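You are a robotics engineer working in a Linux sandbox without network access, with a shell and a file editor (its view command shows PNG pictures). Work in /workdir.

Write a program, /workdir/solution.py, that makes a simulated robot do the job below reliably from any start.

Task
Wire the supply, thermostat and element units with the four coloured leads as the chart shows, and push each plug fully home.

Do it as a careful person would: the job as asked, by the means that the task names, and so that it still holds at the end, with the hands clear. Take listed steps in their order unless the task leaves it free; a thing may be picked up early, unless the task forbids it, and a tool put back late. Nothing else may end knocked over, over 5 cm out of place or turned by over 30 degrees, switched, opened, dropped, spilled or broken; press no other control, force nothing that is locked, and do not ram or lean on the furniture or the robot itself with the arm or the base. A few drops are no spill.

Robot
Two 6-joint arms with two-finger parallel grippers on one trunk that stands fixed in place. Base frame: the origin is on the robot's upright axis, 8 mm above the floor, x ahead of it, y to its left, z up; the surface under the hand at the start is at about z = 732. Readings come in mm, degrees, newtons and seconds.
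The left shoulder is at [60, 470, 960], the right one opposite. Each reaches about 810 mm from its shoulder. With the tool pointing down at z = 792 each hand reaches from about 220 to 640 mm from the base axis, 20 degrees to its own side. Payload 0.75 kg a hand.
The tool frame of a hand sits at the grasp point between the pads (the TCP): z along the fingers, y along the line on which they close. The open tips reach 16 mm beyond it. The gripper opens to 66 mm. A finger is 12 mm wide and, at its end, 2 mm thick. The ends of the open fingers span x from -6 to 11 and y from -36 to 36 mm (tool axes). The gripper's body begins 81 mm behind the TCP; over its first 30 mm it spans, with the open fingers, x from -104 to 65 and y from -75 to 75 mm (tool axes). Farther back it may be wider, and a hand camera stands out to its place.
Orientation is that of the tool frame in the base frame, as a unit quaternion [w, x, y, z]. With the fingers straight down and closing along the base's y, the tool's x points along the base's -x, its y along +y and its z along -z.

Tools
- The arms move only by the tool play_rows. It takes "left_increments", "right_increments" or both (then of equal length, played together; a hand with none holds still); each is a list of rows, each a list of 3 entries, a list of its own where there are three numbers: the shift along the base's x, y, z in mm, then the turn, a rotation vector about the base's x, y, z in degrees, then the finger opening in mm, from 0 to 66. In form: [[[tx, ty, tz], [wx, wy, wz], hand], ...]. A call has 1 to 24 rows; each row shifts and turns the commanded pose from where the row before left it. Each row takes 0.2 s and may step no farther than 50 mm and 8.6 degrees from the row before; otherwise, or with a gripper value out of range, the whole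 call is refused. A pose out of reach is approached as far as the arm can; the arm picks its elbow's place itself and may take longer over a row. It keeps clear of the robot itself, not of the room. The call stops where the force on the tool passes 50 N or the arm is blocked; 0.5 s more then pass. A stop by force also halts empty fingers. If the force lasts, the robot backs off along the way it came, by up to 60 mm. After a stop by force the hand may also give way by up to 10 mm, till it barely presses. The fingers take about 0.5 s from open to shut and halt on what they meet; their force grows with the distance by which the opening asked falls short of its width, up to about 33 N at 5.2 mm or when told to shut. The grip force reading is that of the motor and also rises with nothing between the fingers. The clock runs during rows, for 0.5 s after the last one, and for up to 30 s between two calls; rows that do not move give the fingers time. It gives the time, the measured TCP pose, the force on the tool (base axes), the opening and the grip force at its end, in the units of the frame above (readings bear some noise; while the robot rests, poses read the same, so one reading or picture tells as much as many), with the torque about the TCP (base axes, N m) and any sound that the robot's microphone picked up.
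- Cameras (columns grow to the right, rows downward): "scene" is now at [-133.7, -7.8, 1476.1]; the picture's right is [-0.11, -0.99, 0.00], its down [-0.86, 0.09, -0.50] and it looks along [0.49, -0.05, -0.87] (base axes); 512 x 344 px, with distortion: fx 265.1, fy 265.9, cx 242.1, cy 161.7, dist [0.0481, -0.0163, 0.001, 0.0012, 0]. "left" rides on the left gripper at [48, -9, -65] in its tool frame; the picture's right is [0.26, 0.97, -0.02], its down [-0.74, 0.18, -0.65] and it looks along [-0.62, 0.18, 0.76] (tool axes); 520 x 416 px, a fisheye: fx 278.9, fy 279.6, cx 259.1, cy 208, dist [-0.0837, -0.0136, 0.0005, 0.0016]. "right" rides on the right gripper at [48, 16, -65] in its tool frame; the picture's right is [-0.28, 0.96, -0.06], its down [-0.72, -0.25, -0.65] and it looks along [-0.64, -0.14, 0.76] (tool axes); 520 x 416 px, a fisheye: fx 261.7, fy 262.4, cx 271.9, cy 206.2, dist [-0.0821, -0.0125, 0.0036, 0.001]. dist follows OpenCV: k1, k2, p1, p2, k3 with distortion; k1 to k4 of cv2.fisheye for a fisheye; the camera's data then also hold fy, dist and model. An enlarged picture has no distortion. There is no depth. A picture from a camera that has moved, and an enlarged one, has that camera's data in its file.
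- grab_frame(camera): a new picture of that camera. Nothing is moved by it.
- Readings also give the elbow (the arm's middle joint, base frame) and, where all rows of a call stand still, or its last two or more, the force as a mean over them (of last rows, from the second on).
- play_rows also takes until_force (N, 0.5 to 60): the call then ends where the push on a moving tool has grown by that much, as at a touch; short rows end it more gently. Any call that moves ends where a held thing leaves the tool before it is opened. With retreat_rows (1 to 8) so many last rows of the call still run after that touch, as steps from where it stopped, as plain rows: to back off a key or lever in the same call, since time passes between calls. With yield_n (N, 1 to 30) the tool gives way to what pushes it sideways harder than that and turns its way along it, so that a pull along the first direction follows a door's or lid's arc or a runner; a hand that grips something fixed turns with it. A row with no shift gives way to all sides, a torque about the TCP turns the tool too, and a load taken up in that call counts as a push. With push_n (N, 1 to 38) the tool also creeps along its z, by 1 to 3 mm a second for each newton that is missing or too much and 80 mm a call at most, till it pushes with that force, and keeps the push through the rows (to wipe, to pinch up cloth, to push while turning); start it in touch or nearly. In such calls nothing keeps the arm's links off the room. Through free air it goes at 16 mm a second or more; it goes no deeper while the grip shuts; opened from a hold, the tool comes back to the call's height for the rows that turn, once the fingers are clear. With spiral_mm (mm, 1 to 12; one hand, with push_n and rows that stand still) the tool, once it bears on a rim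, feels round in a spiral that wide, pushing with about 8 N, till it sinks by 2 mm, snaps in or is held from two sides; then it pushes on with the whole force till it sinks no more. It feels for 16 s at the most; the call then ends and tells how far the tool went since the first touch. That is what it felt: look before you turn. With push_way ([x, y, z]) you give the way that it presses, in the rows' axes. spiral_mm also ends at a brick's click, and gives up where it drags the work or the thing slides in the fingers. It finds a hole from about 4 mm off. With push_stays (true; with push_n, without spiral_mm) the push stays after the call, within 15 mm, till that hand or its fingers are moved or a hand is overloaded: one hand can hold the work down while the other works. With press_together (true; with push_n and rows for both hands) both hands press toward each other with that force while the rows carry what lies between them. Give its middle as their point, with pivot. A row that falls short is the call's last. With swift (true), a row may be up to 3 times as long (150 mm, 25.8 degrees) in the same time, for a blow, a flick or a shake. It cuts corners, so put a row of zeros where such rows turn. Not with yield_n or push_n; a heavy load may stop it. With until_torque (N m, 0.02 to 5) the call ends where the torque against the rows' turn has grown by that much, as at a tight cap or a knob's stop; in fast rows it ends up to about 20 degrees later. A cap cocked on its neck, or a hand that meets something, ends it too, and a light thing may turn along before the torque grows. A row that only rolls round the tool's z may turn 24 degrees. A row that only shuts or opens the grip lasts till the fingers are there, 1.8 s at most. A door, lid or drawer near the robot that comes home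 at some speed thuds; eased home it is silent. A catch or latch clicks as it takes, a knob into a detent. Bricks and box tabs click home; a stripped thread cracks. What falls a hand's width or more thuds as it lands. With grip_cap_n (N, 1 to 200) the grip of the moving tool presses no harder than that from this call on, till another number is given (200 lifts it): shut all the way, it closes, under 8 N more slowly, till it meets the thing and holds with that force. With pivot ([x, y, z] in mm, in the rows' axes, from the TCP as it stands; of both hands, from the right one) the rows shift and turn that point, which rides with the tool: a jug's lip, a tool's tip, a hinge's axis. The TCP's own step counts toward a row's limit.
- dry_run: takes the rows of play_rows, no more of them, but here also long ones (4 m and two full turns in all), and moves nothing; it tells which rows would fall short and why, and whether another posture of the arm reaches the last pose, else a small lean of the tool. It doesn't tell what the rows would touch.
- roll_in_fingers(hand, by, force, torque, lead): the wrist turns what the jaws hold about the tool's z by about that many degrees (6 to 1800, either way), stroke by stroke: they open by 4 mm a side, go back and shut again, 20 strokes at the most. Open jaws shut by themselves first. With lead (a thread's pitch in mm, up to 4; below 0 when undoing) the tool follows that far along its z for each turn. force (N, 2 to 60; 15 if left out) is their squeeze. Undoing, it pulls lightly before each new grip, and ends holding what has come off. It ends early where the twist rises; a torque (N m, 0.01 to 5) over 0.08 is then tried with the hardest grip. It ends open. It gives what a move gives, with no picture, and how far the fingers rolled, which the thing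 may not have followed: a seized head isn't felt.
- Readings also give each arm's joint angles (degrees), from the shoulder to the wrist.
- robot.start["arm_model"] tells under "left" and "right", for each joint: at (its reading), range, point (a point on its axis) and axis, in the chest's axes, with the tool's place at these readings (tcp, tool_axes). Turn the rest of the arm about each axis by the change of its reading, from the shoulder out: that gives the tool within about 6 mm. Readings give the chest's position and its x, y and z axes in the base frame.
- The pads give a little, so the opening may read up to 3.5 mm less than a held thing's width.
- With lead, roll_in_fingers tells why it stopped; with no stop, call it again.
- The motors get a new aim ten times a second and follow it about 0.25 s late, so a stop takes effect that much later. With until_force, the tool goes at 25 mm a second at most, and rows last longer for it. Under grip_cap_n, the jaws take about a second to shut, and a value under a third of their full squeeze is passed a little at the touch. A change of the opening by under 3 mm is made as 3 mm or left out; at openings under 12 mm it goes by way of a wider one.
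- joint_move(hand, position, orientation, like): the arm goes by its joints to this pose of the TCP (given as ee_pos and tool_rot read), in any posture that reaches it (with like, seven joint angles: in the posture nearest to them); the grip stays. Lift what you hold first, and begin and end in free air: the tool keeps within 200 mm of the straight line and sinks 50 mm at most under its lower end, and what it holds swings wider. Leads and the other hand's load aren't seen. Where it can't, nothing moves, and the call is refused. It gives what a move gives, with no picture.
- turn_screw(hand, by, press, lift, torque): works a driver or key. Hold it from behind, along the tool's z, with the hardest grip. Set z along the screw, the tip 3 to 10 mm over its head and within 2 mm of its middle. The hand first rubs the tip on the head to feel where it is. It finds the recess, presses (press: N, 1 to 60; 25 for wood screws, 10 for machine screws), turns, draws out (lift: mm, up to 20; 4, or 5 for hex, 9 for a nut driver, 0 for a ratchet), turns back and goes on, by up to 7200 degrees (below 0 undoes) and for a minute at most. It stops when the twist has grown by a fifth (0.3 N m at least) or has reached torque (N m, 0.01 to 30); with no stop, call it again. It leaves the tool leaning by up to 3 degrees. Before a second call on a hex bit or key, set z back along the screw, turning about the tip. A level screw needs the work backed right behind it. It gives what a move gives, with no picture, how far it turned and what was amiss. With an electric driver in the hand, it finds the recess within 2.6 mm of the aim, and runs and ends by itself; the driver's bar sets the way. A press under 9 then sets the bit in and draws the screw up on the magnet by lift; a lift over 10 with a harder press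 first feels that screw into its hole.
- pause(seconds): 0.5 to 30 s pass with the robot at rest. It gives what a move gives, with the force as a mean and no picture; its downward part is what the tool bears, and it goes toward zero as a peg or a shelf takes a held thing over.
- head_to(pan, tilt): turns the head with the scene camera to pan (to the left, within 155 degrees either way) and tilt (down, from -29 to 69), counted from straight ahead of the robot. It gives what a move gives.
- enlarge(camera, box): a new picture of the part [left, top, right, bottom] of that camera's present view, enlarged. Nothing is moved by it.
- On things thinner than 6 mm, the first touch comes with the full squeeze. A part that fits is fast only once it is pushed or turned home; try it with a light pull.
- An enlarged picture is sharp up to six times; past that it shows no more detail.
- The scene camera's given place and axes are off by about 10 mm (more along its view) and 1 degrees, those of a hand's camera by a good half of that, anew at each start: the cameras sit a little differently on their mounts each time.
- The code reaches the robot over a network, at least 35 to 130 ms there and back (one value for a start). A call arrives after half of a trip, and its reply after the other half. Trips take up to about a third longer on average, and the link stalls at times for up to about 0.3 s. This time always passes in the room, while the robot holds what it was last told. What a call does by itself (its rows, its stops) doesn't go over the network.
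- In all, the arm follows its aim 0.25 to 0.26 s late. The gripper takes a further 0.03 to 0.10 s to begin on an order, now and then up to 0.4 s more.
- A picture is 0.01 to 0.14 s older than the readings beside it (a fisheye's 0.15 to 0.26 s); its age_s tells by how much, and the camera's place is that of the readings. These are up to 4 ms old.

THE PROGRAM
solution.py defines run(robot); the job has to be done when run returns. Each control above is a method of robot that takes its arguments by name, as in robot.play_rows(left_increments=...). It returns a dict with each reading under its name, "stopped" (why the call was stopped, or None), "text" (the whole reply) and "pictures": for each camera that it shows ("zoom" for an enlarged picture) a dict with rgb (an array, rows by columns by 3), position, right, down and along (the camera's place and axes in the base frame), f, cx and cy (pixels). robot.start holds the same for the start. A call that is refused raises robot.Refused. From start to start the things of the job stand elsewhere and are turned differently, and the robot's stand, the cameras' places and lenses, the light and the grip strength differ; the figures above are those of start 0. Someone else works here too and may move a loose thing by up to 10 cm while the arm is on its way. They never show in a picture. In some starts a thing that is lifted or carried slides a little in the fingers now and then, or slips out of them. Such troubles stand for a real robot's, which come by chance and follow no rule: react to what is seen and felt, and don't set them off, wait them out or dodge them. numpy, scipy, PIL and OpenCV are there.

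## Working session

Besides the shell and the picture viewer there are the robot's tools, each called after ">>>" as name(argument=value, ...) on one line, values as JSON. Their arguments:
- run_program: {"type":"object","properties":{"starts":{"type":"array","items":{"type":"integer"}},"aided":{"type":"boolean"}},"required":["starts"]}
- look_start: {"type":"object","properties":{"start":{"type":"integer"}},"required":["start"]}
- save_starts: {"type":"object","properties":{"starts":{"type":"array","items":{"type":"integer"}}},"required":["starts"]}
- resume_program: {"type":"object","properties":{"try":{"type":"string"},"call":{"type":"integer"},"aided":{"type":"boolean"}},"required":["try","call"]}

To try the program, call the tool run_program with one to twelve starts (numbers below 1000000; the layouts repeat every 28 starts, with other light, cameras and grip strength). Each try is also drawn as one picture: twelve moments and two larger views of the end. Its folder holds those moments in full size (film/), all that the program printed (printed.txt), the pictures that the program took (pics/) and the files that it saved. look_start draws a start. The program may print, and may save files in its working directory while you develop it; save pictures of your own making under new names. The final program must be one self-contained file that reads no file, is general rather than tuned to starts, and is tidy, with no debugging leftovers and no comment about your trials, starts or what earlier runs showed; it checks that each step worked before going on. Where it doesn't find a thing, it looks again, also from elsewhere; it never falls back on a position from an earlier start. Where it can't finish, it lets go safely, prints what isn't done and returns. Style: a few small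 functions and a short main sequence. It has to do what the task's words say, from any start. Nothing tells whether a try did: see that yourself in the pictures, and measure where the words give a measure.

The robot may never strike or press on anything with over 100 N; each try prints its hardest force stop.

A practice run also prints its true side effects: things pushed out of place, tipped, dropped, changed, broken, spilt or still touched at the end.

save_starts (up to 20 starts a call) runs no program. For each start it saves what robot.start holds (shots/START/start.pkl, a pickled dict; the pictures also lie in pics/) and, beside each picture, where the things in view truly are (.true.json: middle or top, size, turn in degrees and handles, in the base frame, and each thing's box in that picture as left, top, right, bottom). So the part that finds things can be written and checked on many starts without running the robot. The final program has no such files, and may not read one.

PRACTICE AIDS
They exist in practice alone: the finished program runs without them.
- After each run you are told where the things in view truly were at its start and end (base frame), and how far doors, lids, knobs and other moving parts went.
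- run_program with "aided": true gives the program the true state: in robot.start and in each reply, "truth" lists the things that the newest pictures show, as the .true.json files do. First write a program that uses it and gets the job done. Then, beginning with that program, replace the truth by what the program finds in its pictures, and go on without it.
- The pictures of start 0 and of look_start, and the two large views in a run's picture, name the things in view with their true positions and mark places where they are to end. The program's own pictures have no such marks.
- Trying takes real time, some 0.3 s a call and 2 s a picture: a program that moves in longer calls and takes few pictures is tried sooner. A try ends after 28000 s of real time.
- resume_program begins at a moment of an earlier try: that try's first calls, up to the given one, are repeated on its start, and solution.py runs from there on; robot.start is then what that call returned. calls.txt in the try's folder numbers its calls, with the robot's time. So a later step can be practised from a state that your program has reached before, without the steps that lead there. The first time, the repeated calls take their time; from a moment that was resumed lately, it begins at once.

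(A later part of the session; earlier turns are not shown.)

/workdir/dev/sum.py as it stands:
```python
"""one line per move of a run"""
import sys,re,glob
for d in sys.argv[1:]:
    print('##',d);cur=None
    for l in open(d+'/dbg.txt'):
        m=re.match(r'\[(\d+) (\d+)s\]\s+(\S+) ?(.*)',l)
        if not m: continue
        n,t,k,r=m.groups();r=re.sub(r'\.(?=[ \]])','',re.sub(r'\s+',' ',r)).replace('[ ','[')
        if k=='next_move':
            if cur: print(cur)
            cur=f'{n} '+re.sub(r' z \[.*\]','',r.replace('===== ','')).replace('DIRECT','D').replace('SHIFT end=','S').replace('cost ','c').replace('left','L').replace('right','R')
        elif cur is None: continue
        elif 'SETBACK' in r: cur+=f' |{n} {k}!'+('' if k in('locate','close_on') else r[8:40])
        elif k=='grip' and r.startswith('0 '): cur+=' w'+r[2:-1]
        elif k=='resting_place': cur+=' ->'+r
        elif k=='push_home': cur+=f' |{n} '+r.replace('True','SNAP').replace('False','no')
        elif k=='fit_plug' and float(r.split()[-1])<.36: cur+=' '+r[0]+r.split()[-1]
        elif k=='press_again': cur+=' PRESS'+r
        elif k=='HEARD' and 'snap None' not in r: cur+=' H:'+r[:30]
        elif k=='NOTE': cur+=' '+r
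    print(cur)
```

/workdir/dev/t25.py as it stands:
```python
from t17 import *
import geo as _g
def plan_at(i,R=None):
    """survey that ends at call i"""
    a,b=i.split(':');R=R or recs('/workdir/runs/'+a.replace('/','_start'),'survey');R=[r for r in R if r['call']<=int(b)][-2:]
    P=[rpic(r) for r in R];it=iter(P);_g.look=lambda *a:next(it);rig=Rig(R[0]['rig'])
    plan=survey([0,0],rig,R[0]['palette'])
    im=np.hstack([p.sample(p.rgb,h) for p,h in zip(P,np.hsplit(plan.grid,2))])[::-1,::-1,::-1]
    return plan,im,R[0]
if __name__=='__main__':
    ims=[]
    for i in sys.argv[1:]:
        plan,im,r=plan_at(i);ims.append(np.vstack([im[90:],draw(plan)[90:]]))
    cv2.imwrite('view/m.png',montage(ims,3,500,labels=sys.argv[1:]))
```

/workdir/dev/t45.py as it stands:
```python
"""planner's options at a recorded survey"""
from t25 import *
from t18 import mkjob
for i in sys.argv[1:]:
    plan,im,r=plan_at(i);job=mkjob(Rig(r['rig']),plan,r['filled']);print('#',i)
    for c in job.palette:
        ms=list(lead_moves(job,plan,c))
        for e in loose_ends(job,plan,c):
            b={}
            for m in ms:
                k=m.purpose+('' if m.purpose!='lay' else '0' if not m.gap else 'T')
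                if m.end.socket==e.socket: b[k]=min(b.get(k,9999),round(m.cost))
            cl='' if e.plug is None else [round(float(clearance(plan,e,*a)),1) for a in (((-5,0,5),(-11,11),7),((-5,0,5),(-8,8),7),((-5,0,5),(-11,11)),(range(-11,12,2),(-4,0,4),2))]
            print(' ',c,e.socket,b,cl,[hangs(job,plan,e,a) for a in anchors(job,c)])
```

>>> run_program(starts=[140,141,83,105,178,179,181,185,186,188,190,195])

```text
start 140: the program ran to its end; ended at 611 s after 557 calls; force stops 0; side effects: none; picture: runs/051_start140/film.png
truly, at the start (base frame, mm): blue lead middle [293.0, 122.0, 735.0]; blue plug middle [251.0, 346.0, 739.0], turned -64.0 degrees; blue plug middle [246.0, -111.0, 739.0], turned -122.0 degrees; red lead middle [438.0, 188.0, 736.0]; red plug middle [435.0, 352.0, 739.0], turned -46.0 degrees; red plug middle [477.0, 29.0, 739.0], turned -148.0 degrees; green lead middle [356.0, 34.0, 735.0]; green plug middle [359.0, 270.0, 739.0], turned -63.0 degrees; green plug middle [291.0, -189.0, 739.0], turned -72.0 degrees; brown lead middle [415.0, -71.0, 737.0]; brown plug middle [395.0, 96.0, 739.0], turned -81.0 degrees; brown plug middle [536.0, -221.0, 739.0], turned -32.0 degrees
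truly, at the end (base frame, mm): blue lead middle [448.0, 45.0, 771.0]; blue plug middle [493.0, 227.0, 777.0], turned 93.0 degrees; blue plug middle [513.0, -102.0, 777.0], turned 93.0 degrees; red lead middle [421.0, -11.0, 751.0]; red plug middle [505.0, 38.0, 777.0], turned 43.0 degrees; red plug middle [511.0, -57.0, 777.0], turned 95.0 degrees; green lead middle [413.0, 9.0, 751.0]; green plug middle [496.0, 183.0, 777.0], turned 65.0 degrees; green plug middle [516.0, -146.0, 777.0], turned -152.0 degrees; brown lead middle [401.0, 169.0, 754.0]; brown plug middle [491.0, 272.0, 777.0], turned 50.0 degrees; brown plug middle [502.0, 88.0, 777.0], turned -132.0 degrees
All eight plugs are home.

start 141: the program ran to its end; ended at 701 s after 595 calls; force stops 0; side effects: none; picture: runs/051_start141/film.png
truly, at the start (base frame, mm): blue lead middle [228.0, -90.0, 744.0]; blue plug middle [219.0, 131.0, 748.0], turned -62.0 degrees; blue plug middle [248.0, -326.0, 748.0], turned -128.0 degrees; red lead middle [276.0, 18.0, 745.0]; red plug middle [300.0, 169.0, 748.0], turned -122.0 degrees; red plug middle [329.0, -132.0, 748.0], turned -146.0 degrees; green lead middle [453.0, 1.0, 745.0]; green plug middle [475.0, 238.0, 748.0], turned -115.0 degrees; green plug middle [432.0, -222.0, 748.0], turned -51.0 degrees; brown lead middle [405.0, -153.0, 744.0]; brown plug middle [448.0, 37.0, 748.0], turned -96.0 degrees; brown plug middle [362.0, -343.0, 748.0], turned -95.0 degrees
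truly, at the end (base frame, mm): blue lead middle [432.0, -43.0, 784.0]; blue plug middle [493.0, 111.0, 783.0], turned 88.0 degrees; blue plug middle [479.0, -218.0, 783.0], turned 91.0 degrees; red lead middle [392.0, -124.0, 769.0]; red plug middle [485.0, -77.0, 783.0], turned 13.0 degrees; red plug middle [481.0, -177.0, 783.0], turned 147.0 degrees; green lead middle [389.0, -86.0, 759.0]; green plug middle [491.0, 69.0, 783.0], turned 41.0 degrees; green plug middle [477.0, -260.0, 783.0], turned 130.0 degrees; brown lead middle [405.0, 85.0, 761.0]; brown plug middle [495.0, 153.0, 783.0], turned -16.0 degrees; brown plug middle [487.0, -30.0, 783.0], turned -94.0 degrees; burnt heating element middle [676.0, 513.0, 986.0], turned -92.0 degrees
All eight plugs are home.

start 83: the program ran to its end; ended at 640 s after 543 calls; force stops 0; side effects: none; picture: runs/051_start83/film.png
truly, at the start (base frame, mm): blue lead middle [355.0, 29.0, 736.0]; blue plug middle [384.0, 270.0, 740.0], turned -67.0 degrees; blue plug middle [313.0, -210.0, 740.0], turned -53.0 degrees; red lead middle [447.0, 122.0, 737.0]; red plug middle [524.0, 249.0, 740.0], turned -105.0 degrees; red plug middle [465.0, -35.0, 740.0], turned -74.0 degrees; green lead middle [498.0, -11.0, 736.0]; green plug middle [538.0, 224.0, 740.0], turned -60.0 degrees; green plug middle [441.0, -239.0, 740.0], turned -59.0 degrees; brown lead middle [400.0, -48.0, 736.0]; brown plug middle [481.0, 123.0, 740.0], turned -141.0 degrees; brown plug middle [377.0, -223.0, 740.0], turned -34.0 degrees
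truly, at the end (base frame, mm): blue lead middle [435.0, -34.0, 762.0]; blue plug middle [535.0, 136.0, 777.0], turned -88.0 degrees; blue plug middle [501.0, -192.0, 777.0], turned -102.0 degrees; red lead middle [432.0, -72.0, 756.0]; red plug middle [516.0, -51.0, 777.0], turned -89.0 degrees; red plug middle [505.0, -148.0, 777.0], turned 173.0 degrees; green lead middle [419.0, -53.0, 754.0]; green plug middle [531.0, 93.0, 777.0], turned -63.0 degrees; green plug middle [496.0, -235.0, 777.0], turned 180.0 degrees; brown lead middle [444.0, 71.0, 760.0]; brown plug middle [540.0, 180.0, 777.0], turned -58.0 degrees; brown plug middle [521.0, -4.0, 777.0], turned 86.0 degrees
All eight plugs are home.

start 105: the program ran to its end; ended at 539 s after 503 calls; force stops 0; side effects: none; picture: runs/051_start105/film.png
truly, at the start (base frame, mm): blue lead middle [257.0, -89.0, 740.0]; blue plug middle [276.0, 152.0, 744.0], turned -60.0 degrees; blue plug middle [185.0, -314.0, 744.0], turned 34.0 degrees; red lead middle [347.0, -130.0, 743.0]; red plug middle [410.0, 20.0, 744.0], turned -54.0 degrees; red plug middle [270.0, -267.0, 744.0], turned -170.0 degrees; green lead middle [458.0, -50.0, 740.0]; green plug middle [480.0, 193.0, 744.0], turned 32.0 degrees; green plug middle [431.0, -290.0, 744.0], turned -143.0 degrees; brown lead middle [358.0, 7.0, 740.0]; brown plug middle [378.0, 201.0, 744.0], turned -79.0 degrees; brown plug middle [360.0, -187.0, 744.0], turned 103.0 degrees
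truly, at the end (base frame, mm): blue lead middle [390.0, -31.0, 761.0]; blue plug middle [504.0, 125.0, 779.0], turned -59.0 degrees; blue plug middle [471.0, -203.0, 779.0], turned 26.0 degrees; red lead middle [394.0, -95.0, 760.0]; red plug middle [485.0, -63.0, 779.0], turned -3.0 degrees; red plug middle [475.0, -161.0, 779.0], turned 91.0 degrees; green lead middle [389.0, -70.0, 757.0]; green plug middle [500.0, 83.0, 779.0], turned -64.0 degrees; green plug middle [467.0, -246.0, 779.0], turned -123.0 degrees; brown lead middle [403.0, 85.0, 759.0]; brown plug middle [508.0, 167.0, 779.0], turned -70.0 degrees; brown plug middle [490.0, -16.0, 779.0], turned 87.0 degrees
All eight plugs are home.

start 178: the program ran to its end; ended at 494 s after 435 calls; force stops 0; side effects: none; picture: runs/051_start178/film.png
truly, at the start (base frame, mm): blue lead middle [258.0, 126.0, 741.0]; blue plug middle [307.0, 328.0, 745.0], turned -64.0 degrees; blue plug middle [270.0, -103.0, 745.0], turned -59.0 degrees; red lead middle [337.0, 101.0, 742.0]; red plug middle [383.0, 258.0, 745.0], turned -65.0 degrees; red plug middle [323.0, -63.0, 745.0], turned 57.0 degrees; green lead middle [365.0, 85.0, 747.0]; green plug middle [194.0, 205.0, 697.0], turned 76.0 degrees; green plug middle [496.0, -111.0, 745.0], turned -164.0 degrees; brown lead middle [439.0, -4.0, 741.0]; brown plug middle [400.0, 182.0, 745.0], turned -87.0 degrees; brown plug middle [407.0, -194.0, 745.0], turned -35.0 degrees
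truly, at the end (base frame, mm): blue lead middle [411.0, 74.0, 759.0]; blue plug middle [507.0, 241.0, 783.0], turned 53.0 degrees; blue plug middle [505.0, -89.0, 783.0], turned -92.0 degrees; red lead middle [415.0, 12.0, 769.0]; red plug middle [506.0, 52.0, 783.0], turned 89.0 degrees; red plug middle [505.0, -44.0, 783.0], turned -99.0 degrees; green lead middle [304.0, 7.0, 27.0]; green plug middle [202.0, -19.0, 55.0], turned 53.0 degrees; green plug middle [167.0, 62.0, 53.0], turned 101.0 degrees; brown lead middle [411.0, 196.0, 759.0]; brown plug middle [508.0, 286.0, 783.0], turned 84.0 degrees; brown plug middle [506.0, 101.0, 783.0], turned 163.0 degrees
Not plugged home: supply E, element E.

start 179: the program ran to its end; ended at 703 s after 613 calls; force stops 0; side effects: none; picture: runs/051_start179/film.png
truly, at the start (base frame, mm): blue lead middle [297.0, 16.0, 736.0]; blue plug middle [192.0, 217.0, 740.0], turned -6.0 degrees; blue plug middle [316.0, -217.0, 740.0], turned -89.0 degrees; red lead middle [343.0, -1.0, 736.0]; red plug middle [319.0, 155.0, 740.0], turned -48.0 degrees; red plug middle [278.0, -134.0, 740.0], turned -141.0 degrees; green lead middle [406.0, 37.0, 737.0]; green plug middle [357.0, 271.0, 740.0], turned 122.0 degrees; green plug middle [506.0, -165.0, 740.0], turned 27.0 degrees; brown lead middle [393.0, 124.0, 737.0]; brown plug middle [312.0, 300.0, 740.0], turned -49.0 degrees; brown plug middle [418.0, -61.0, 740.0], turned -85.0 degrees
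truly, at the end (base frame, mm): blue lead middle [452.0, 47.0, 773.0]; blue plug middle [485.0, 188.0, 776.0], turned 24.0 degrees; blue plug middle [513.0, -140.0, 776.0], turned 115.0 degrees; red lead middle [446.0, -62.0, 768.0]; red plug middle [502.0, 0.0, 776.0], turned -84.0 degrees; red plug middle [510.0, -97.0, 776.0], turned -86.0 degrees; green lead middle [419.0, -37.0, 753.0]; green plug middle [489.0, 145.0, 776.0], turned -27.0 degrees; green plug middle [516.0, -183.0, 776.0], turned -126.0 degrees; brown lead middle [393.0, 133.0, 755.0]; brown plug middle [482.0, 232.0, 776.0], turned 38.0 degrees; brown plug middle [497.0, 48.0, 776.0], turned 98.0 degrees
All eight plugs are home.

start 181: the program ran to its end; ended at 631 s after 566 calls; force stops 0; side effects: none; picture: runs/051_start181/film.png
truly, at the start (base frame, mm): blue lead middle [297.0, -7.0, 746.0]; blue plug middle [232.0, 198.0, 750.0], turned -105.0 degrees; blue plug middle [234.0, -233.0, 750.0], turned -125.0 degrees; red lead middle [460.0, 35.0, 749.0]; red plug middle [504.0, 190.0, 750.0], turned 178.0 degrees; red plug middle [397.0, -93.0, 752.0], turned -43.0 degrees; green lead middle [364.0, 52.0, 746.0]; green plug middle [358.0, 297.0, 750.0], turned -21.0 degrees; green plug middle [369.0, -193.0, 750.0], turned -86.0 degrees; brown lead middle [476.0, -55.0, 747.0]; brown plug middle [401.0, 119.0, 750.0], turned -105.0 degrees; brown plug middle [483.0, -242.0, 750.0], turned -34.0 degrees; wiring chart middle [737.0, 37.0, 880.0], turned -91.0 degrees
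truly, at the end (base frame, mm): blue lead middle [411.0, -2.0, 763.0]; blue plug middle [506.0, 167.0, 785.0], turned -91.0 degrees; blue plug middle [511.0, -163.0, 785.0], turned -92.0 degrees; red lead middle [429.0, -79.0, 771.0]; red plug middle [508.0, -22.0, 785.0], turned 90.0 degrees; red plug middle [510.0, -121.0, 785.0], turned 91.0 degrees; green lead middle [413.0, -43.0, 762.0]; green plug middle [506.0, 124.0, 785.0], turned -106.0 degrees; green plug middle [512.0, -205.0, 785.0], turned 130.0 degrees; brown lead middle [412.0, 118.0, 763.0]; brown plug middle [505.0, 209.0, 785.0], turned -45.0 degrees; brown plug middle [508.0, 25.0, 785.0], turned 92.0 degrees
All eight plugs are home.

start 185: the program ran to its end; ended at 578 s after 526 calls; force stops 1, the hardest at 50 N; side effects: none; picture: runs/051_start185/film.png
truly, at the start (base frame, mm): blue lead middle [300.0, -51.0, 748.0]; blue plug middle [262.0, 167.0, 752.0], turned -121.0 degrees; blue plug middle [314.0, -269.0, 752.0], turned 0.0 degrees; red lead middle [343.0, 7.0, 748.0]; red plug middle [335.0, 171.0, 752.0], turned -24.0 degrees; red plug middle [318.0, -155.0, 752.0], turned -23.0 degrees; green lead middle [454.0, -32.0, 748.0]; green plug middle [438.0, 206.0, 752.0], turned -54.0 degrees; green plug middle [506.0, -269.0, 752.0], turned -22.0 degrees; brown lead middle [470.0, -165.0, 749.0]; brown plug middle [508.0, 21.0, 752.0], turned -118.0 degrees; brown plug middle [439.0, -354.0, 752.0], turned -57.0 degrees
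truly, at the end (base frame, mm): blue lead middle [434.0, -90.0, 767.0]; blue plug middle [523.0, 82.0, 788.0], turned -90.0 degrees; blue plug middle [537.0, -248.0, 788.0], turned -163.0 degrees; red lead middle [442.0, -156.0, 775.0]; red plug middle [531.0, -107.0, 788.0], turned -143.0 degrees; red plug middle [535.0, -205.0, 788.0], turned 109.0 degrees; green lead middle [436.0, -130.0, 763.0]; green plug middle [525.0, 39.0, 788.0], turned -86.0 degrees; green plug middle [539.0, -291.0, 788.0], turned 97.0 degrees; brown lead middle [430.0, 28.0, 765.0]; brown plug middle [521.0, 125.0, 788.0], turned 87.0 degrees; brown plug middle [529.0, -59.0, 788.0], turned -90.0 degrees; burnt heating element middle [673.0, 498.0, 986.0], turned -88.0 degrees
Trying again: stopped in row 1 (right hand): the force on the tool passed its limit at 50 N (the readings are from after the stop); the commanded pose is now the measured one.
All eight plugs are home.

start 186: the program ran to its end; ended at 526 s after 461 calls; force stops 0; side effects: rig blue lead a on the floor; rig blue lead b on the floor; picture: runs/051_start186/film.png
truly, at the start (base frame, mm): blue lead middle [236.0, -62.0, 739.0]; blue plug middle [195.0, 167.0, 743.0], turned 86.0 degrees; blue plug middle [259.0, -288.0, 743.0], turned -33.0 degrees; red lead middle [346.0, 46.0, 741.0]; red plug middle [344.0, 207.0, 743.0], turned -171.0 degrees; red plug middle [294.0, -105.0, 743.0], turned -109.0 degrees; green lead middle [307.0, 50.0, 739.0]; green plug middle [252.0, 289.0, 743.0], turned 1.0 degrees; green plug middle [362.0, -189.0, 743.0], turned 116.0 degrees; brown lead middle [444.0, 44.0, 739.0]; brown plug middle [377.0, 211.0, 743.0], turned -90.0 degrees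; brown plug middle [381.0, -124.0, 743.0], turned -79.0 degrees; wiring chart middle [740.0, 29.0, 860.0], turned -85.0 degrees
truly, at the end (base frame, mm): blue lead middle [198.0, -126.0, 53.0]; blue plug middle [193.0, -241.0, 3.0], turned 150.0 degrees; red lead middle [405.0, -46.0, 761.0]; red plug middle [491.0, 4.0, 779.0], turned -85.0 degrees; red plug middle [497.0, -94.0, 779.0], turned 111.0 degrees; green lead middle [396.0, -22.0, 758.0]; green plug middle [482.0, 149.0, 779.0], turned 77.0 degrees; green plug middle [503.0, -180.0, 779.0], turned 143.0 degrees; brown lead middle [385.0, 136.0, 759.0]; brown plug middle [476.0, 235.0, 779.0], turned 24.0 degrees; brown plug middle [488.0, 52.0, 780.0], turned 84.0 degrees
Not plugged home: supply N, element N.

start 188: the program ran to its end; ended at 543 s after 536 calls; force stops 0; side effects: none; picture: runs/051_start188/film.png
truly, at the start (base frame, mm): blue lead middle [228.0, -15.0, 742.0]; blue plug middle [283.0, 212.0, 746.0], turned -53.0 degrees; blue plug middle [259.0, -253.0, 746.0], turned -149.0 degrees; red lead middle [415.0, 107.0, 743.0]; red plug middle [451.0, 239.0, 746.0], turned -88.0 degrees; red plug middle [426.0, -52.0, 746.0], turned 56.0 degrees; green lead middle [405.0, 6.0, 743.0]; green plug middle [339.0, 212.0, 746.0], turned -32.0 degrees; green plug middle [369.0, -233.0, 746.0], turned 11.0 degrees; brown lead middle [437.0, -26.0, 747.0]; brown plug middle [468.0, 157.0, 746.0], turned -130.0 degrees; brown plug middle [448.0, -222.0, 746.0], turned 9.0 degrees
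truly, at the end (base frame, mm): blue lead middle [414.0, 14.0, 761.0]; blue plug middle [515.0, 177.0, 784.0], turned -53.0 degrees; blue plug middle [507.0, -153.0, 784.0], turned 44.0 degrees; red lead middle [429.0, -42.0, 763.0]; red plug middle [511.0, -13.0, 784.0], turned -92.0 degrees; red plug middle [508.0, -109.0, 784.0], turned 124.0 degrees; green lead middle [425.0, -49.0, 765.0]; green plug middle [514.0, 133.0, 784.0], turned -70.0 degrees; green plug middle [506.0, -197.0, 784.0], turned 118.0 degrees; brown lead middle [428.0, 104.0, 766.0]; brown plug middle [516.0, 221.0, 784.0], turned 76.0 degrees; brown plug middle [512.0, 36.0, 783.0], turned -150.0 degrees
All eight plugs are home.

start 190: the program ran to its end; ended at 497 s after 461 calls; force stops 0; side effects: none; picture: runs/051_start190/film.png
truly, at the start (base frame, mm): blue lead middle [320.0, 36.0, 754.0]; blue plug middle [331.0, 256.0, 757.0], turned -5.0 degrees; blue plug middle [285.0, -200.0, 757.0], turned 162.0 degrees; red lead middle [352.0, 50.0, 753.0]; red plug middle [343.0, 210.0, 757.0], turned 21.0 degrees; red plug middle [289.0, -93.0, 757.0], turned 102.0 degrees; green lead middle [418.0, 57.0, 753.0]; green plug middle [419.0, 294.0, 757.0], turned -62.0 degrees; green plug middle [422.0, -172.0, 757.0], turned -71.0 degrees; brown lead middle [337.0, 0.0, 757.0]; brown plug middle [440.0, 125.0, 757.0], turned -166.0 degrees; brown plug middle [382.0, -171.0, 757.0], turned -113.0 degrees
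truly, at the end (base frame, mm): blue lead middle [456.0, 56.0, 778.0]; blue plug middle [532.0, 198.0, 794.0], turned -94.0 degrees; blue plug middle [516.0, -131.0, 794.0], turned 87.0 degrees; red lead middle [430.0, -31.0, 778.0]; red plug middle [523.0, 9.0, 794.0], turned -92.0 degrees; red plug middle [518.0, -87.0, 794.0], turned 88.0 degrees; green lead middle [426.0, -13.0, 768.0]; green plug middle [530.0, 154.0, 794.0], turned 20.0 degrees; green plug middle [514.0, -176.0, 794.0], turned -112.0 degrees; brown lead middle [435.0, 157.0, 770.0]; brown plug middle [534.0, 243.0, 794.0], turned 53.0 degrees; brown plug middle [525.0, 58.0, 794.0], turned 90.0 degrees
All eight plugs are home.

start 195: the program ran to its end; ended at 633 s after 537 calls; force stops 0; side effects: none; picture: runs/051_start195/film.png
truly, at the start (base frame, mm): blue lead middle [358.0, 35.0, 736.0]; blue plug middle [384.0, 276.0, 740.0], turned -68.0 degrees; blue plug middle [316.0, -202.0, 740.0], turned -69.0 degrees; red lead middle [450.0, 124.0, 737.0]; red plug middle [524.0, 259.0, 740.0], turned -70.0 degrees; red plug middle [465.0, -35.0, 740.0], turned -74.0 degrees; green lead middle [499.0, -10.0, 736.0]; green plug middle [538.0, 224.0, 740.0], turned -62.0 degrees; green plug middle [441.0, -233.0, 740.0], turned -68.0 degrees; brown lead middle [399.0, -47.0, 736.0]; brown plug middle [481.0, 123.0, 740.0], turned -141.0 degrees; brown plug middle [380.0, -218.0, 740.0], turned -34.0 degrees
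truly, at the end (base frame, mm): blue lead middle [421.0, -19.0, 755.0]; blue plug middle [536.0, 136.0, 777.0], turned -74.0 degrees; blue plug middle [500.0, -191.0, 777.0], turned -156.0 degrees; red lead middle [430.0, -76.0, 756.0]; red plug middle [515.0, -51.0, 777.0], turned 90.0 degrees; red plug middle [505.0, -148.0, 777.0], turned -122.0 degrees; green lead middle [419.0, -60.0, 751.0]; green plug middle [531.0, 93.0, 777.0], turned 7.0 degrees; green plug middle [496.0, -235.0, 777.0], turned 159.0 degrees; brown lead middle [447.0, 69.0, 758.0]; brown plug middle [540.0, 180.0, 777.0], turned 76.0 degrees; brown plug middle [521.0, -4.0, 777.0], turned 87.0 degrees
All eight plugs are home.
```

```bash
cd /workdir; python3 dev/sum.py runs/051_start178 runs/051_start186 runs/051_start185; ls runs/051_start178 runs/051_start178/film
```

```text
## runs/051_start178
81 green 7 R S38 [480 -66 746 -77] c208 w2.7 ->[372 -31 746 -61]
102 brown 0 L D [405 173 746 120] c481 w13.2 |139 SNAP [0.65 -0.74 -0.27]
147 brown 3 L D [386 -1 746 -80] c0 w12.8 |182 SNAP [-0.76 0.45 0.03]
191 red 5 R D [287 -50 746 -90] c572 w13.2 H:thud, thud None |228 SNAP [0.83 -0.24 -0.04]
238 red 4 L S62 [378 130 746 79] c192 w2.3 ->[332 74 746 89]
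262 red 4 R D [298 144 746 125] c38 w13.7 w13.0 |297 no [-18.17 5.2 -1.66] |322 SNAP [0.65 -0.55 1.3 ] s0.34
332 blue 1 L D [298 340 746 45] c643 w12.8 |365 SNAP [-0.43 0.16 0.12] s0.34
375 blue 6 R D [257 -98 746 -110] c39 w14.1 w13.9 r0.35 |419 SNAP [0.45 -0.15 -0.02] s0.33
429 NONE
435 NONE
## runs/051_start186
76 green 7 R D [361 -185 739 -75] c534 w12.2 |113 SNAP [1.48 0.83 -0.59]
121 green 2 L D [276 191 739 105] c16 w12.6 |157 SNAP [0.78 -0.57 -0.46]
166 red 5 R D [317 -106 739 -100] c518 w12.2 |202 SNAP [1.18 0.48 0.27]
211 red 4 L D [359 143 739 95] c8 w12.2 |238 no [-15.42 -0.91 -0.77] |262 SNAP [-0.29 -0.24 0.06]
272 blue 6 R D [263 -283 739 -110] c630 w12.2 ->[312 -227 739 -87] H:thud None H:thud None
302 brown 0 L S0 [386 202 739 135] c646 w12.2 ->[324 234 739 93]
325 brown 0 L D [323 237 739 95] c491 w12.2 |352 no [-15.27 -0.15 -0.99] |375 SNAP [-0.59 0.55 0.15]
385 brown 3 L S170? [362 74 739 -92] c244 w1.4 ->[302 273 739 -75]
409 brown 3 L D [331 123 739 -60] c6 w12.2 |445 SNAP [1.33 -0.2 -1.1 ]
455 NONE
461 NONE
## runs/051_start185
80 brown 0 R S0 [505 18 752 65] c200 w13.6 w13.1 ->[400 -86 752 -27]
110 green 7 R D [509 -257 752 -80] c398 H:None stopped in row 1 (right h |121 close_on!
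127 brown 0 L D [387 -48 752 25] c495 w12.7 |160 SNAP [-0.53 -0.7 0.49]
168 brown 3 R D [403 -179 752 -80] c8 w12.2 |196 no [-13.54 0.89 -1.09] |218 SNAP [1.07 0.39 -0.27]
227 green 2 L D [437 202 752 80] c500 w12.1 |258 SNAP [-0.54 0.31 0.01]
267 green 7 R D [527 -283 752 -50] c30 w13.2 w13.0 |309 SNAP [0.51 0.46 -1.17]
319 red 5 R D [323 -145 752 -95] c600 w12.2 |346 no [-13.85 0.74 -0.22] |366 SNAP [0.89 -0.42 0.75]
376 red 4 R D [364 23 752 100] c0 w12.2 |403 no [-13.85 0.71 -0.48] |422 SNAP [1.1 0.01 0.46]
432 blue 6 R D [313 -261 752 -50] c610 w12.2 |466 SNAP [1.38 -0.16 -0.5 ]
476 blue 1 L D [286 111 752 105] c16 w13.2 w13.0 |518 SNAP [-0.28 0.57 0.08]
runs/051_start178:
calls.pkl
calls.txt
dbg.txt
film
film.png
pics
printed.txt
rec.pkl
solution.py
states.pkl

runs/051_start178/film:
00_0s.png
01_18s.png
02_43s.png
03_80s.png
04_103s.png
05_131s.png
06_163s.png
07_205s.png
08_257s.png
09_337s.png
10_417s.png
11_494s.png
```

View /workdir/runs/051_start178/film.png

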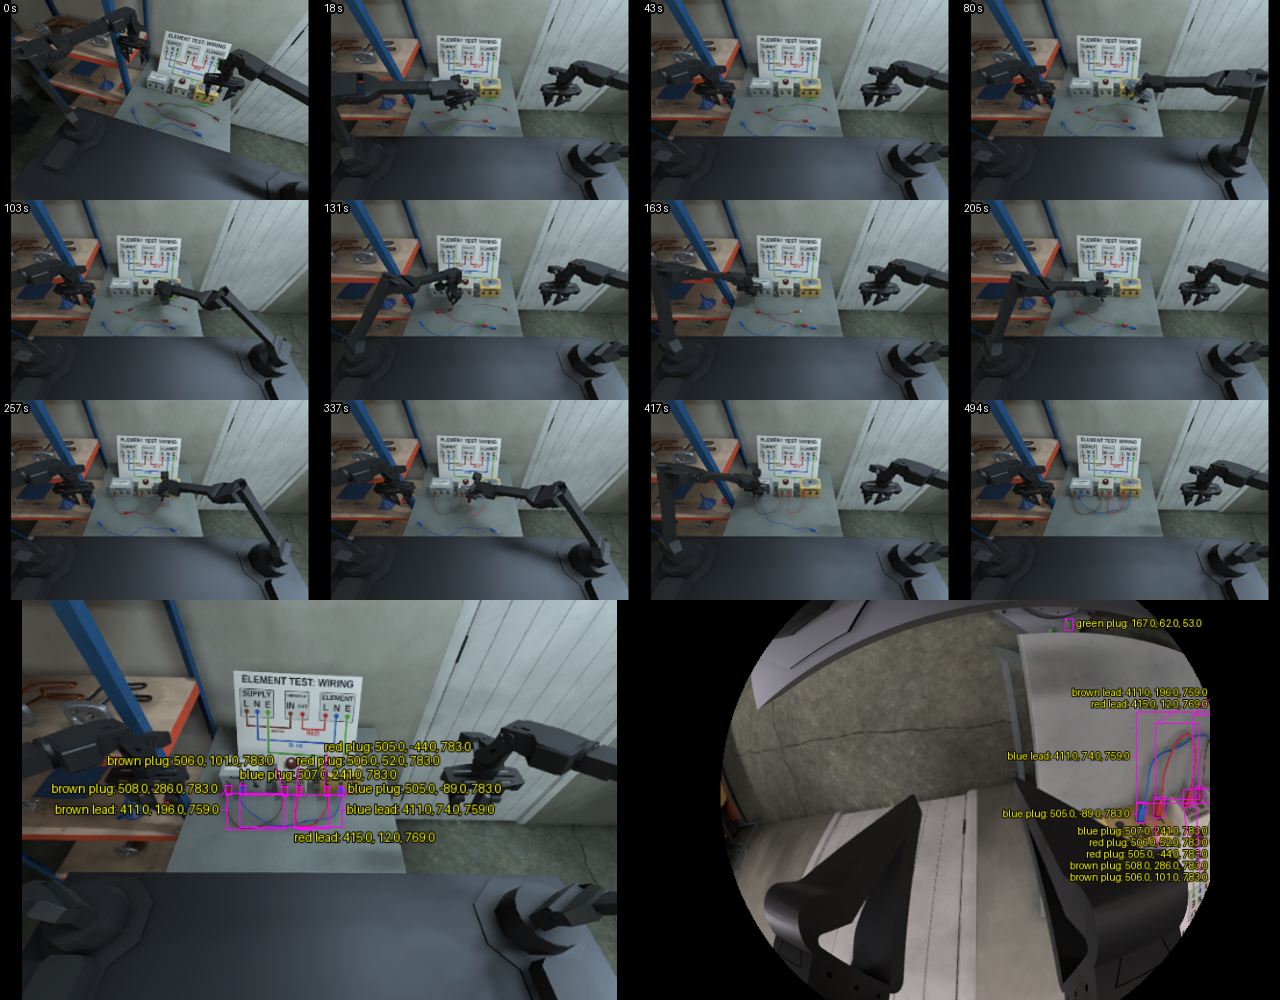

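View /workdir/runs/051_start186/film.png

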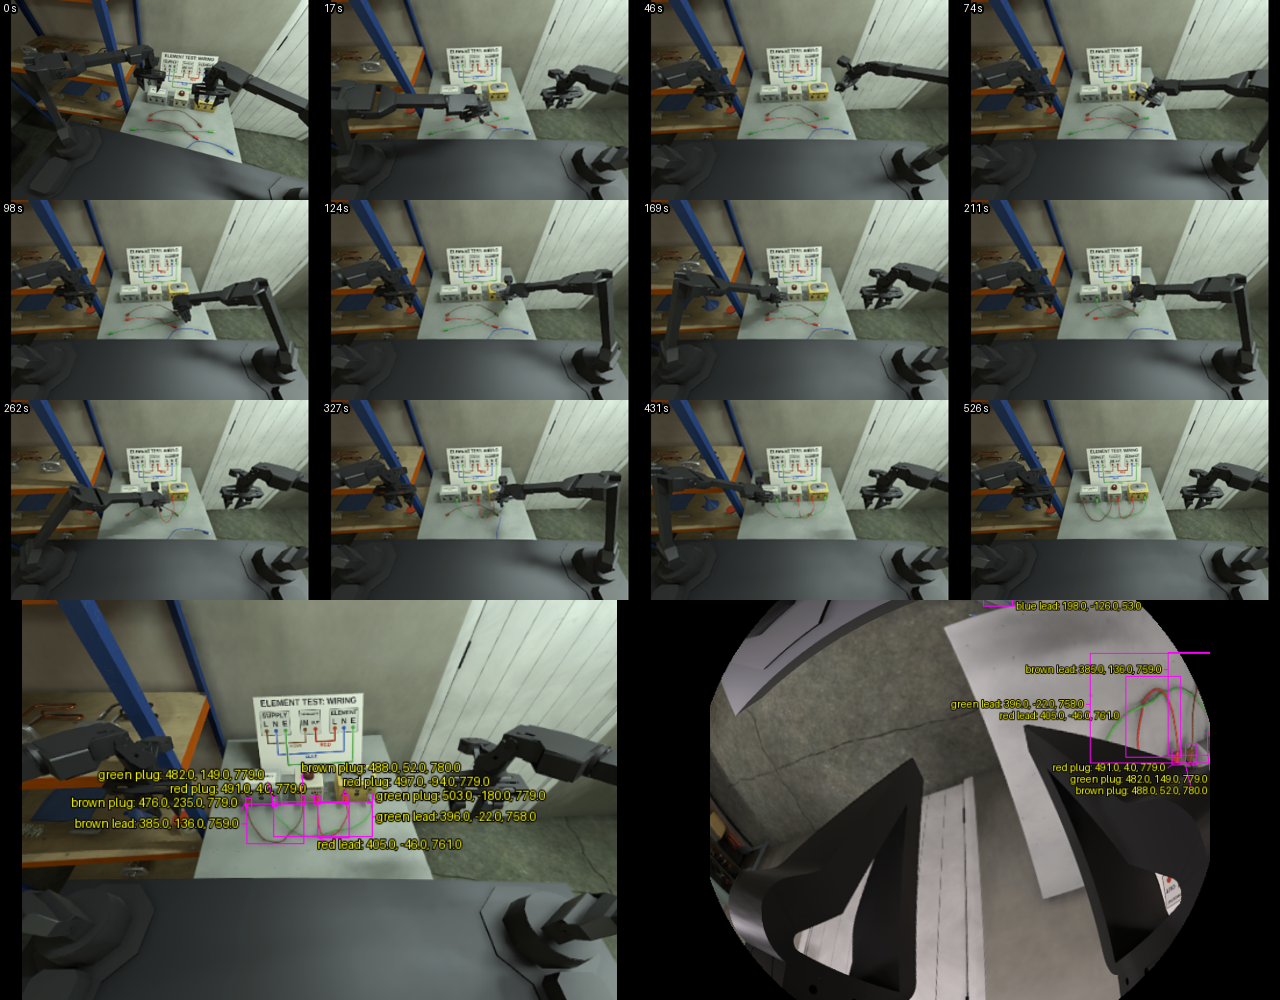

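```bash
cd /workdir && awk -F'[][ ]' '$2>=272 && $2<=302' runs/051_start186/dbg.txt | grep -v adv; awk -F'[][ ]' '$2>=110 && $2<=127' runs/051_start185/dbg.txt; cat dev/t26.py; python3 dev/t45.py 051/178:81 051/178:102 051/178:147 051/178:191 051/186:272; python3 dev/t25.py 051/178:81 051/178:102 051/178:191 051/186:272 051/185:110 051/185:127
```

```text
[272 303s] next_move ===== blue 6 right DIRECT [ 263. -283.  739. -110.] z [ 0.45 -0.12 -0.88] cost 630
[275 311s] fit_plug right [ 3.54 -1.68  0.46 -0.79 -3.38 -2.15] 0.54
[275 311s] locate [ 3.54 -1.68  0.    0.    0.   -2.13]
[283 319s]    grip 0 12.20
[283 319s] close_on [ 1.98  0.61  0.88 -0.18  0.07 -0.46] 12.73
[287 329s] carry 12.2 [0.01 0.41 4.5 ]
[288 329s] fit_plug right [ -1.31  -0.3   -0.94  -0.12 -20.71  -1.22] 0.51
[288 329s] resting_place [ 312. -227.  739.  -87.]
[292 338s] carry 12.2 [-0.78  0.63 17.37]
[294 340s]   HEARD thud None
[294 340s]    grip 30 30.20
[295 342s]   HEARD thud None
[298 348s] fit_plug scene [ 0.9  -0.55  0.01  2.69 -0.41  1.11] 0.37
[299 348s] fit_plug scene [ 1.02 -0.38 -0.01  1.94 -0.66 -0.4 ] 0.42
[300 348s] fit_plug scene [ 0.66 -0.2  -0.01  5.03 -0.49  0.61] 0.39
[300 348s] fit_plug scene [  1.44  -0.77   0.06 -14.17  -0.56  -1.32] 0.39
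[302 348s] next_move ===== brown 0 left SHIFT end=0 [386. 202. 739. 135.] z [-0.31  0.   -0.95] cost 646
[110 130s] next_move ===== green 7 right DIRECT [ 509. -257.  752.  -80.] z [ 0.36  0.24 -0.9 ] cost 398
[113 137s] fit_plug right [ 1.67 -0.32  0.07  0.13 -0.89 -0.63] 0.61
[113 137s] locate [ 1.67 -0.32  0.    0.    0.   -0.63]
[115 140s]    adv 0.00 [-0.53  1.77  1.03  0.09 -0.26  0.13] [-2.  -0.6  4. ] 
[116 141s]    adv 0.00 [ 0.27  1.01  1.01  0.12 -0.28 -0.02] [-1.1 -0.8  3.6] 
[117 142s]    adv 0.00 [ 0.04  0.88 -0.02  0.14 -0.26 -0.01] [-1.3  0.2  4.2] 
[118 142s]    adv 0.00 [ 0.77 -0.3   0.66  0.02 -0.18  0.05] [-1.5 -0.7  5. ] 
[119 143s]    adv 0.00 [ 1.55  0.65  1.59  0.42 -0.63  0.05] [2.9 2.8 3.4] 
[120 144s]    adv 0.00 [ 1.03  0.12  0.65  0.43 -0.61  0.07] [2.5 1.5 3.5] 
[121 145s]   HEARD None stopped in row 1 (right hand): the force on the tool passed its limit at 50 N (the readings are from after the stop); the commanded pose is now the measured one
[121 145s] close_on SETBACK stopped in row 1 (right hand): the force on the tool passed its limit at 50 N (the readings are from after the stop); the commanded pose is now the measured one
[122 146s]    grip 30 29.20
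[127 153s] next_move ===== brown 0 left DIRECT [387. -48. 752.  25.] z [ 0.45 -0.12 -0.88] cost 495
from geo import *
import types
ims=[];labs=[]
for i in sys.argv[1:]:
    a,b=i.split(':');r=[r for r in recs('/workdir/runs/'+a.replace('/','_start'),'held_stance') if r['call']>=int(b)][0]
    p=rpic(r);rig=Rig(r['rig']);c=r['colour'];guess=r['tool']@inv(r['stance'])
    mask=colour_masks(chroma(p.rgb),tuned(r['palette'],c,p,guess))[c]
    plug,share=fit_plug(p,mask,guess,np.array((2,0.6,1.5,1,5,1.)),rig.scale)
    ims.append(overlay(p,mask,plug,rig.scale));labs.append(f"{r['id']} {share:.2f} w{r['width']}");print(r['id'],difference(inv(guess)@plug,pose()))
cv2.imwrite('view/m.png',montage(ims,4,370,labels=labs))
# 051/178:81
  red 4 {'layT': 774, 'plug': 594, 'lay0': 755} [55.8, 57.4, 54.4, 50.9] []
  red 5 {'layT': 708, 'plug': 523, 'lay0': 677} [34.2, 36.6, 27.0, 34.0] []
  brown 0 {'layT': 658, 'plug': 481, 'lay0': 639} [52.4, 51.4, 31.2, 29.6] []
  brown 3 {'layT': 847, 'plug': 670, 'lay0': 798} [95.4, 96.0, 94.0, 90.8] []
  green 2 {'layT': 593}  []
  green 7 {'layT': 208, 'rake': 399} [82.6, 85.6, 40.9, 43.7] []
  blue 1 {'layT': 831, 'plug': 636, 'lay0': 812} [84.4, 87.8, 83.0, 88.2] []
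  blue 6 {'layT': 776, 'plug': 621, 'lay0': 773} [41.4, 43.0, 39.4, 38.6] []
# 051/178:102
  red 4 {'layT': 757, 'plug': 577, 'lay0': 738} [55.8, 57.4, 54.4, 50.9] []
  red 5 {'layT': 716, 'plug': 573, 'lay0': 727} [20.0, 20.2, 0.0, 4.0] []
  brown 0 {'layT': 658, 'plug': 481, 'lay0': 639} [52.4, 51.4, 30.8, 29.2] []
  brown 3 {'layT': 847, 'plug': 670, 'lay0': 798} [137.0, 140.6, 135.0, 142.4] []
  green 2 {'layT': 782}  []
  green 7 {'layT': 807, 'plug': 619, 'lay0': 789} [8.8, 10.2, 9.8, 6.2] []
  blue 1 {'layT': 839, 'plug': 645, 'lay0': 820} [95.2, 98.0, 93.8, 100.8] []
  blue 6 {'layT': 830, 'plug': 623, 'lay0': 774} [31.0, 30.6, 30.0, 24.0] []
# 051/178:147
  red 4 {'layT': 781, 'plug': 614, 'lay0': 775} [97.4, 100.2, 1.4, 5.0] []
  red 5 {'layT': 715, 'plug': 572, 'lay0': 726} [20.0, 20.2, 0.0, 4.0] []
  brown 3 {'layT': 178, 'plug': 0, 'lay0': 159} [54.1, 57.1, 52.5, 59.4] [False]
  green 2 {'layT': 782}  []
  green 7 {'layT': 807, 'plug': 619, 'lay0': 789} [8.8, 9.8, 9.6, 6.2] []
  blue 1 {'layT': 838, 'plug': 643, 'lay0': 819} [91.8, 94.6, 90.4, 96.6] []
  blue 6 {'layT': 829, 'plug': 622, 'lay0': 774} [31.0, 30.6, 30.0, 24.0] []
# 051/178:191
  red 4 {'layT': 775, 'plug': 891, 'lay0': 1052} [98.0, 100.2, 4.2, 0.0] []
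  red 5 {'layT': 715, 'plug': 572, 'lay0': 726} [20.0, 20.2, 0.0, 4.0] []
  green 2 {'layT': 782}  []
  green 7 {'layT': 807, 'plug': 619, 'lay0': 789} [8.8, 9.8, 9.6, 6.2] []
  blue 1 {'layT': 839, 'plug': 645, 'lay0': 820} [95.2, 98.0, 93.8, 100.8] []
  blue 6 {'layT': 830, 'plug': 623, 'lay0': 774} [31.0, 30.6, 30.0, 24.0] []
# 051/186:272
  brown 0 {'layT': 662, 'lay0': 646} [211.1, 213.5, 75.5, 70.1] []
  brown 3 {'layT': 784, 'lay0': 1116} [20.4, 22.0, 0.0, 0.0] []
  blue 1 {'layT': 802}  []
  blue 6 {'layT': 791, 'plug': 630, 'lay0': 782} [182.7, 183.7, 181.7, 178.1] []
```

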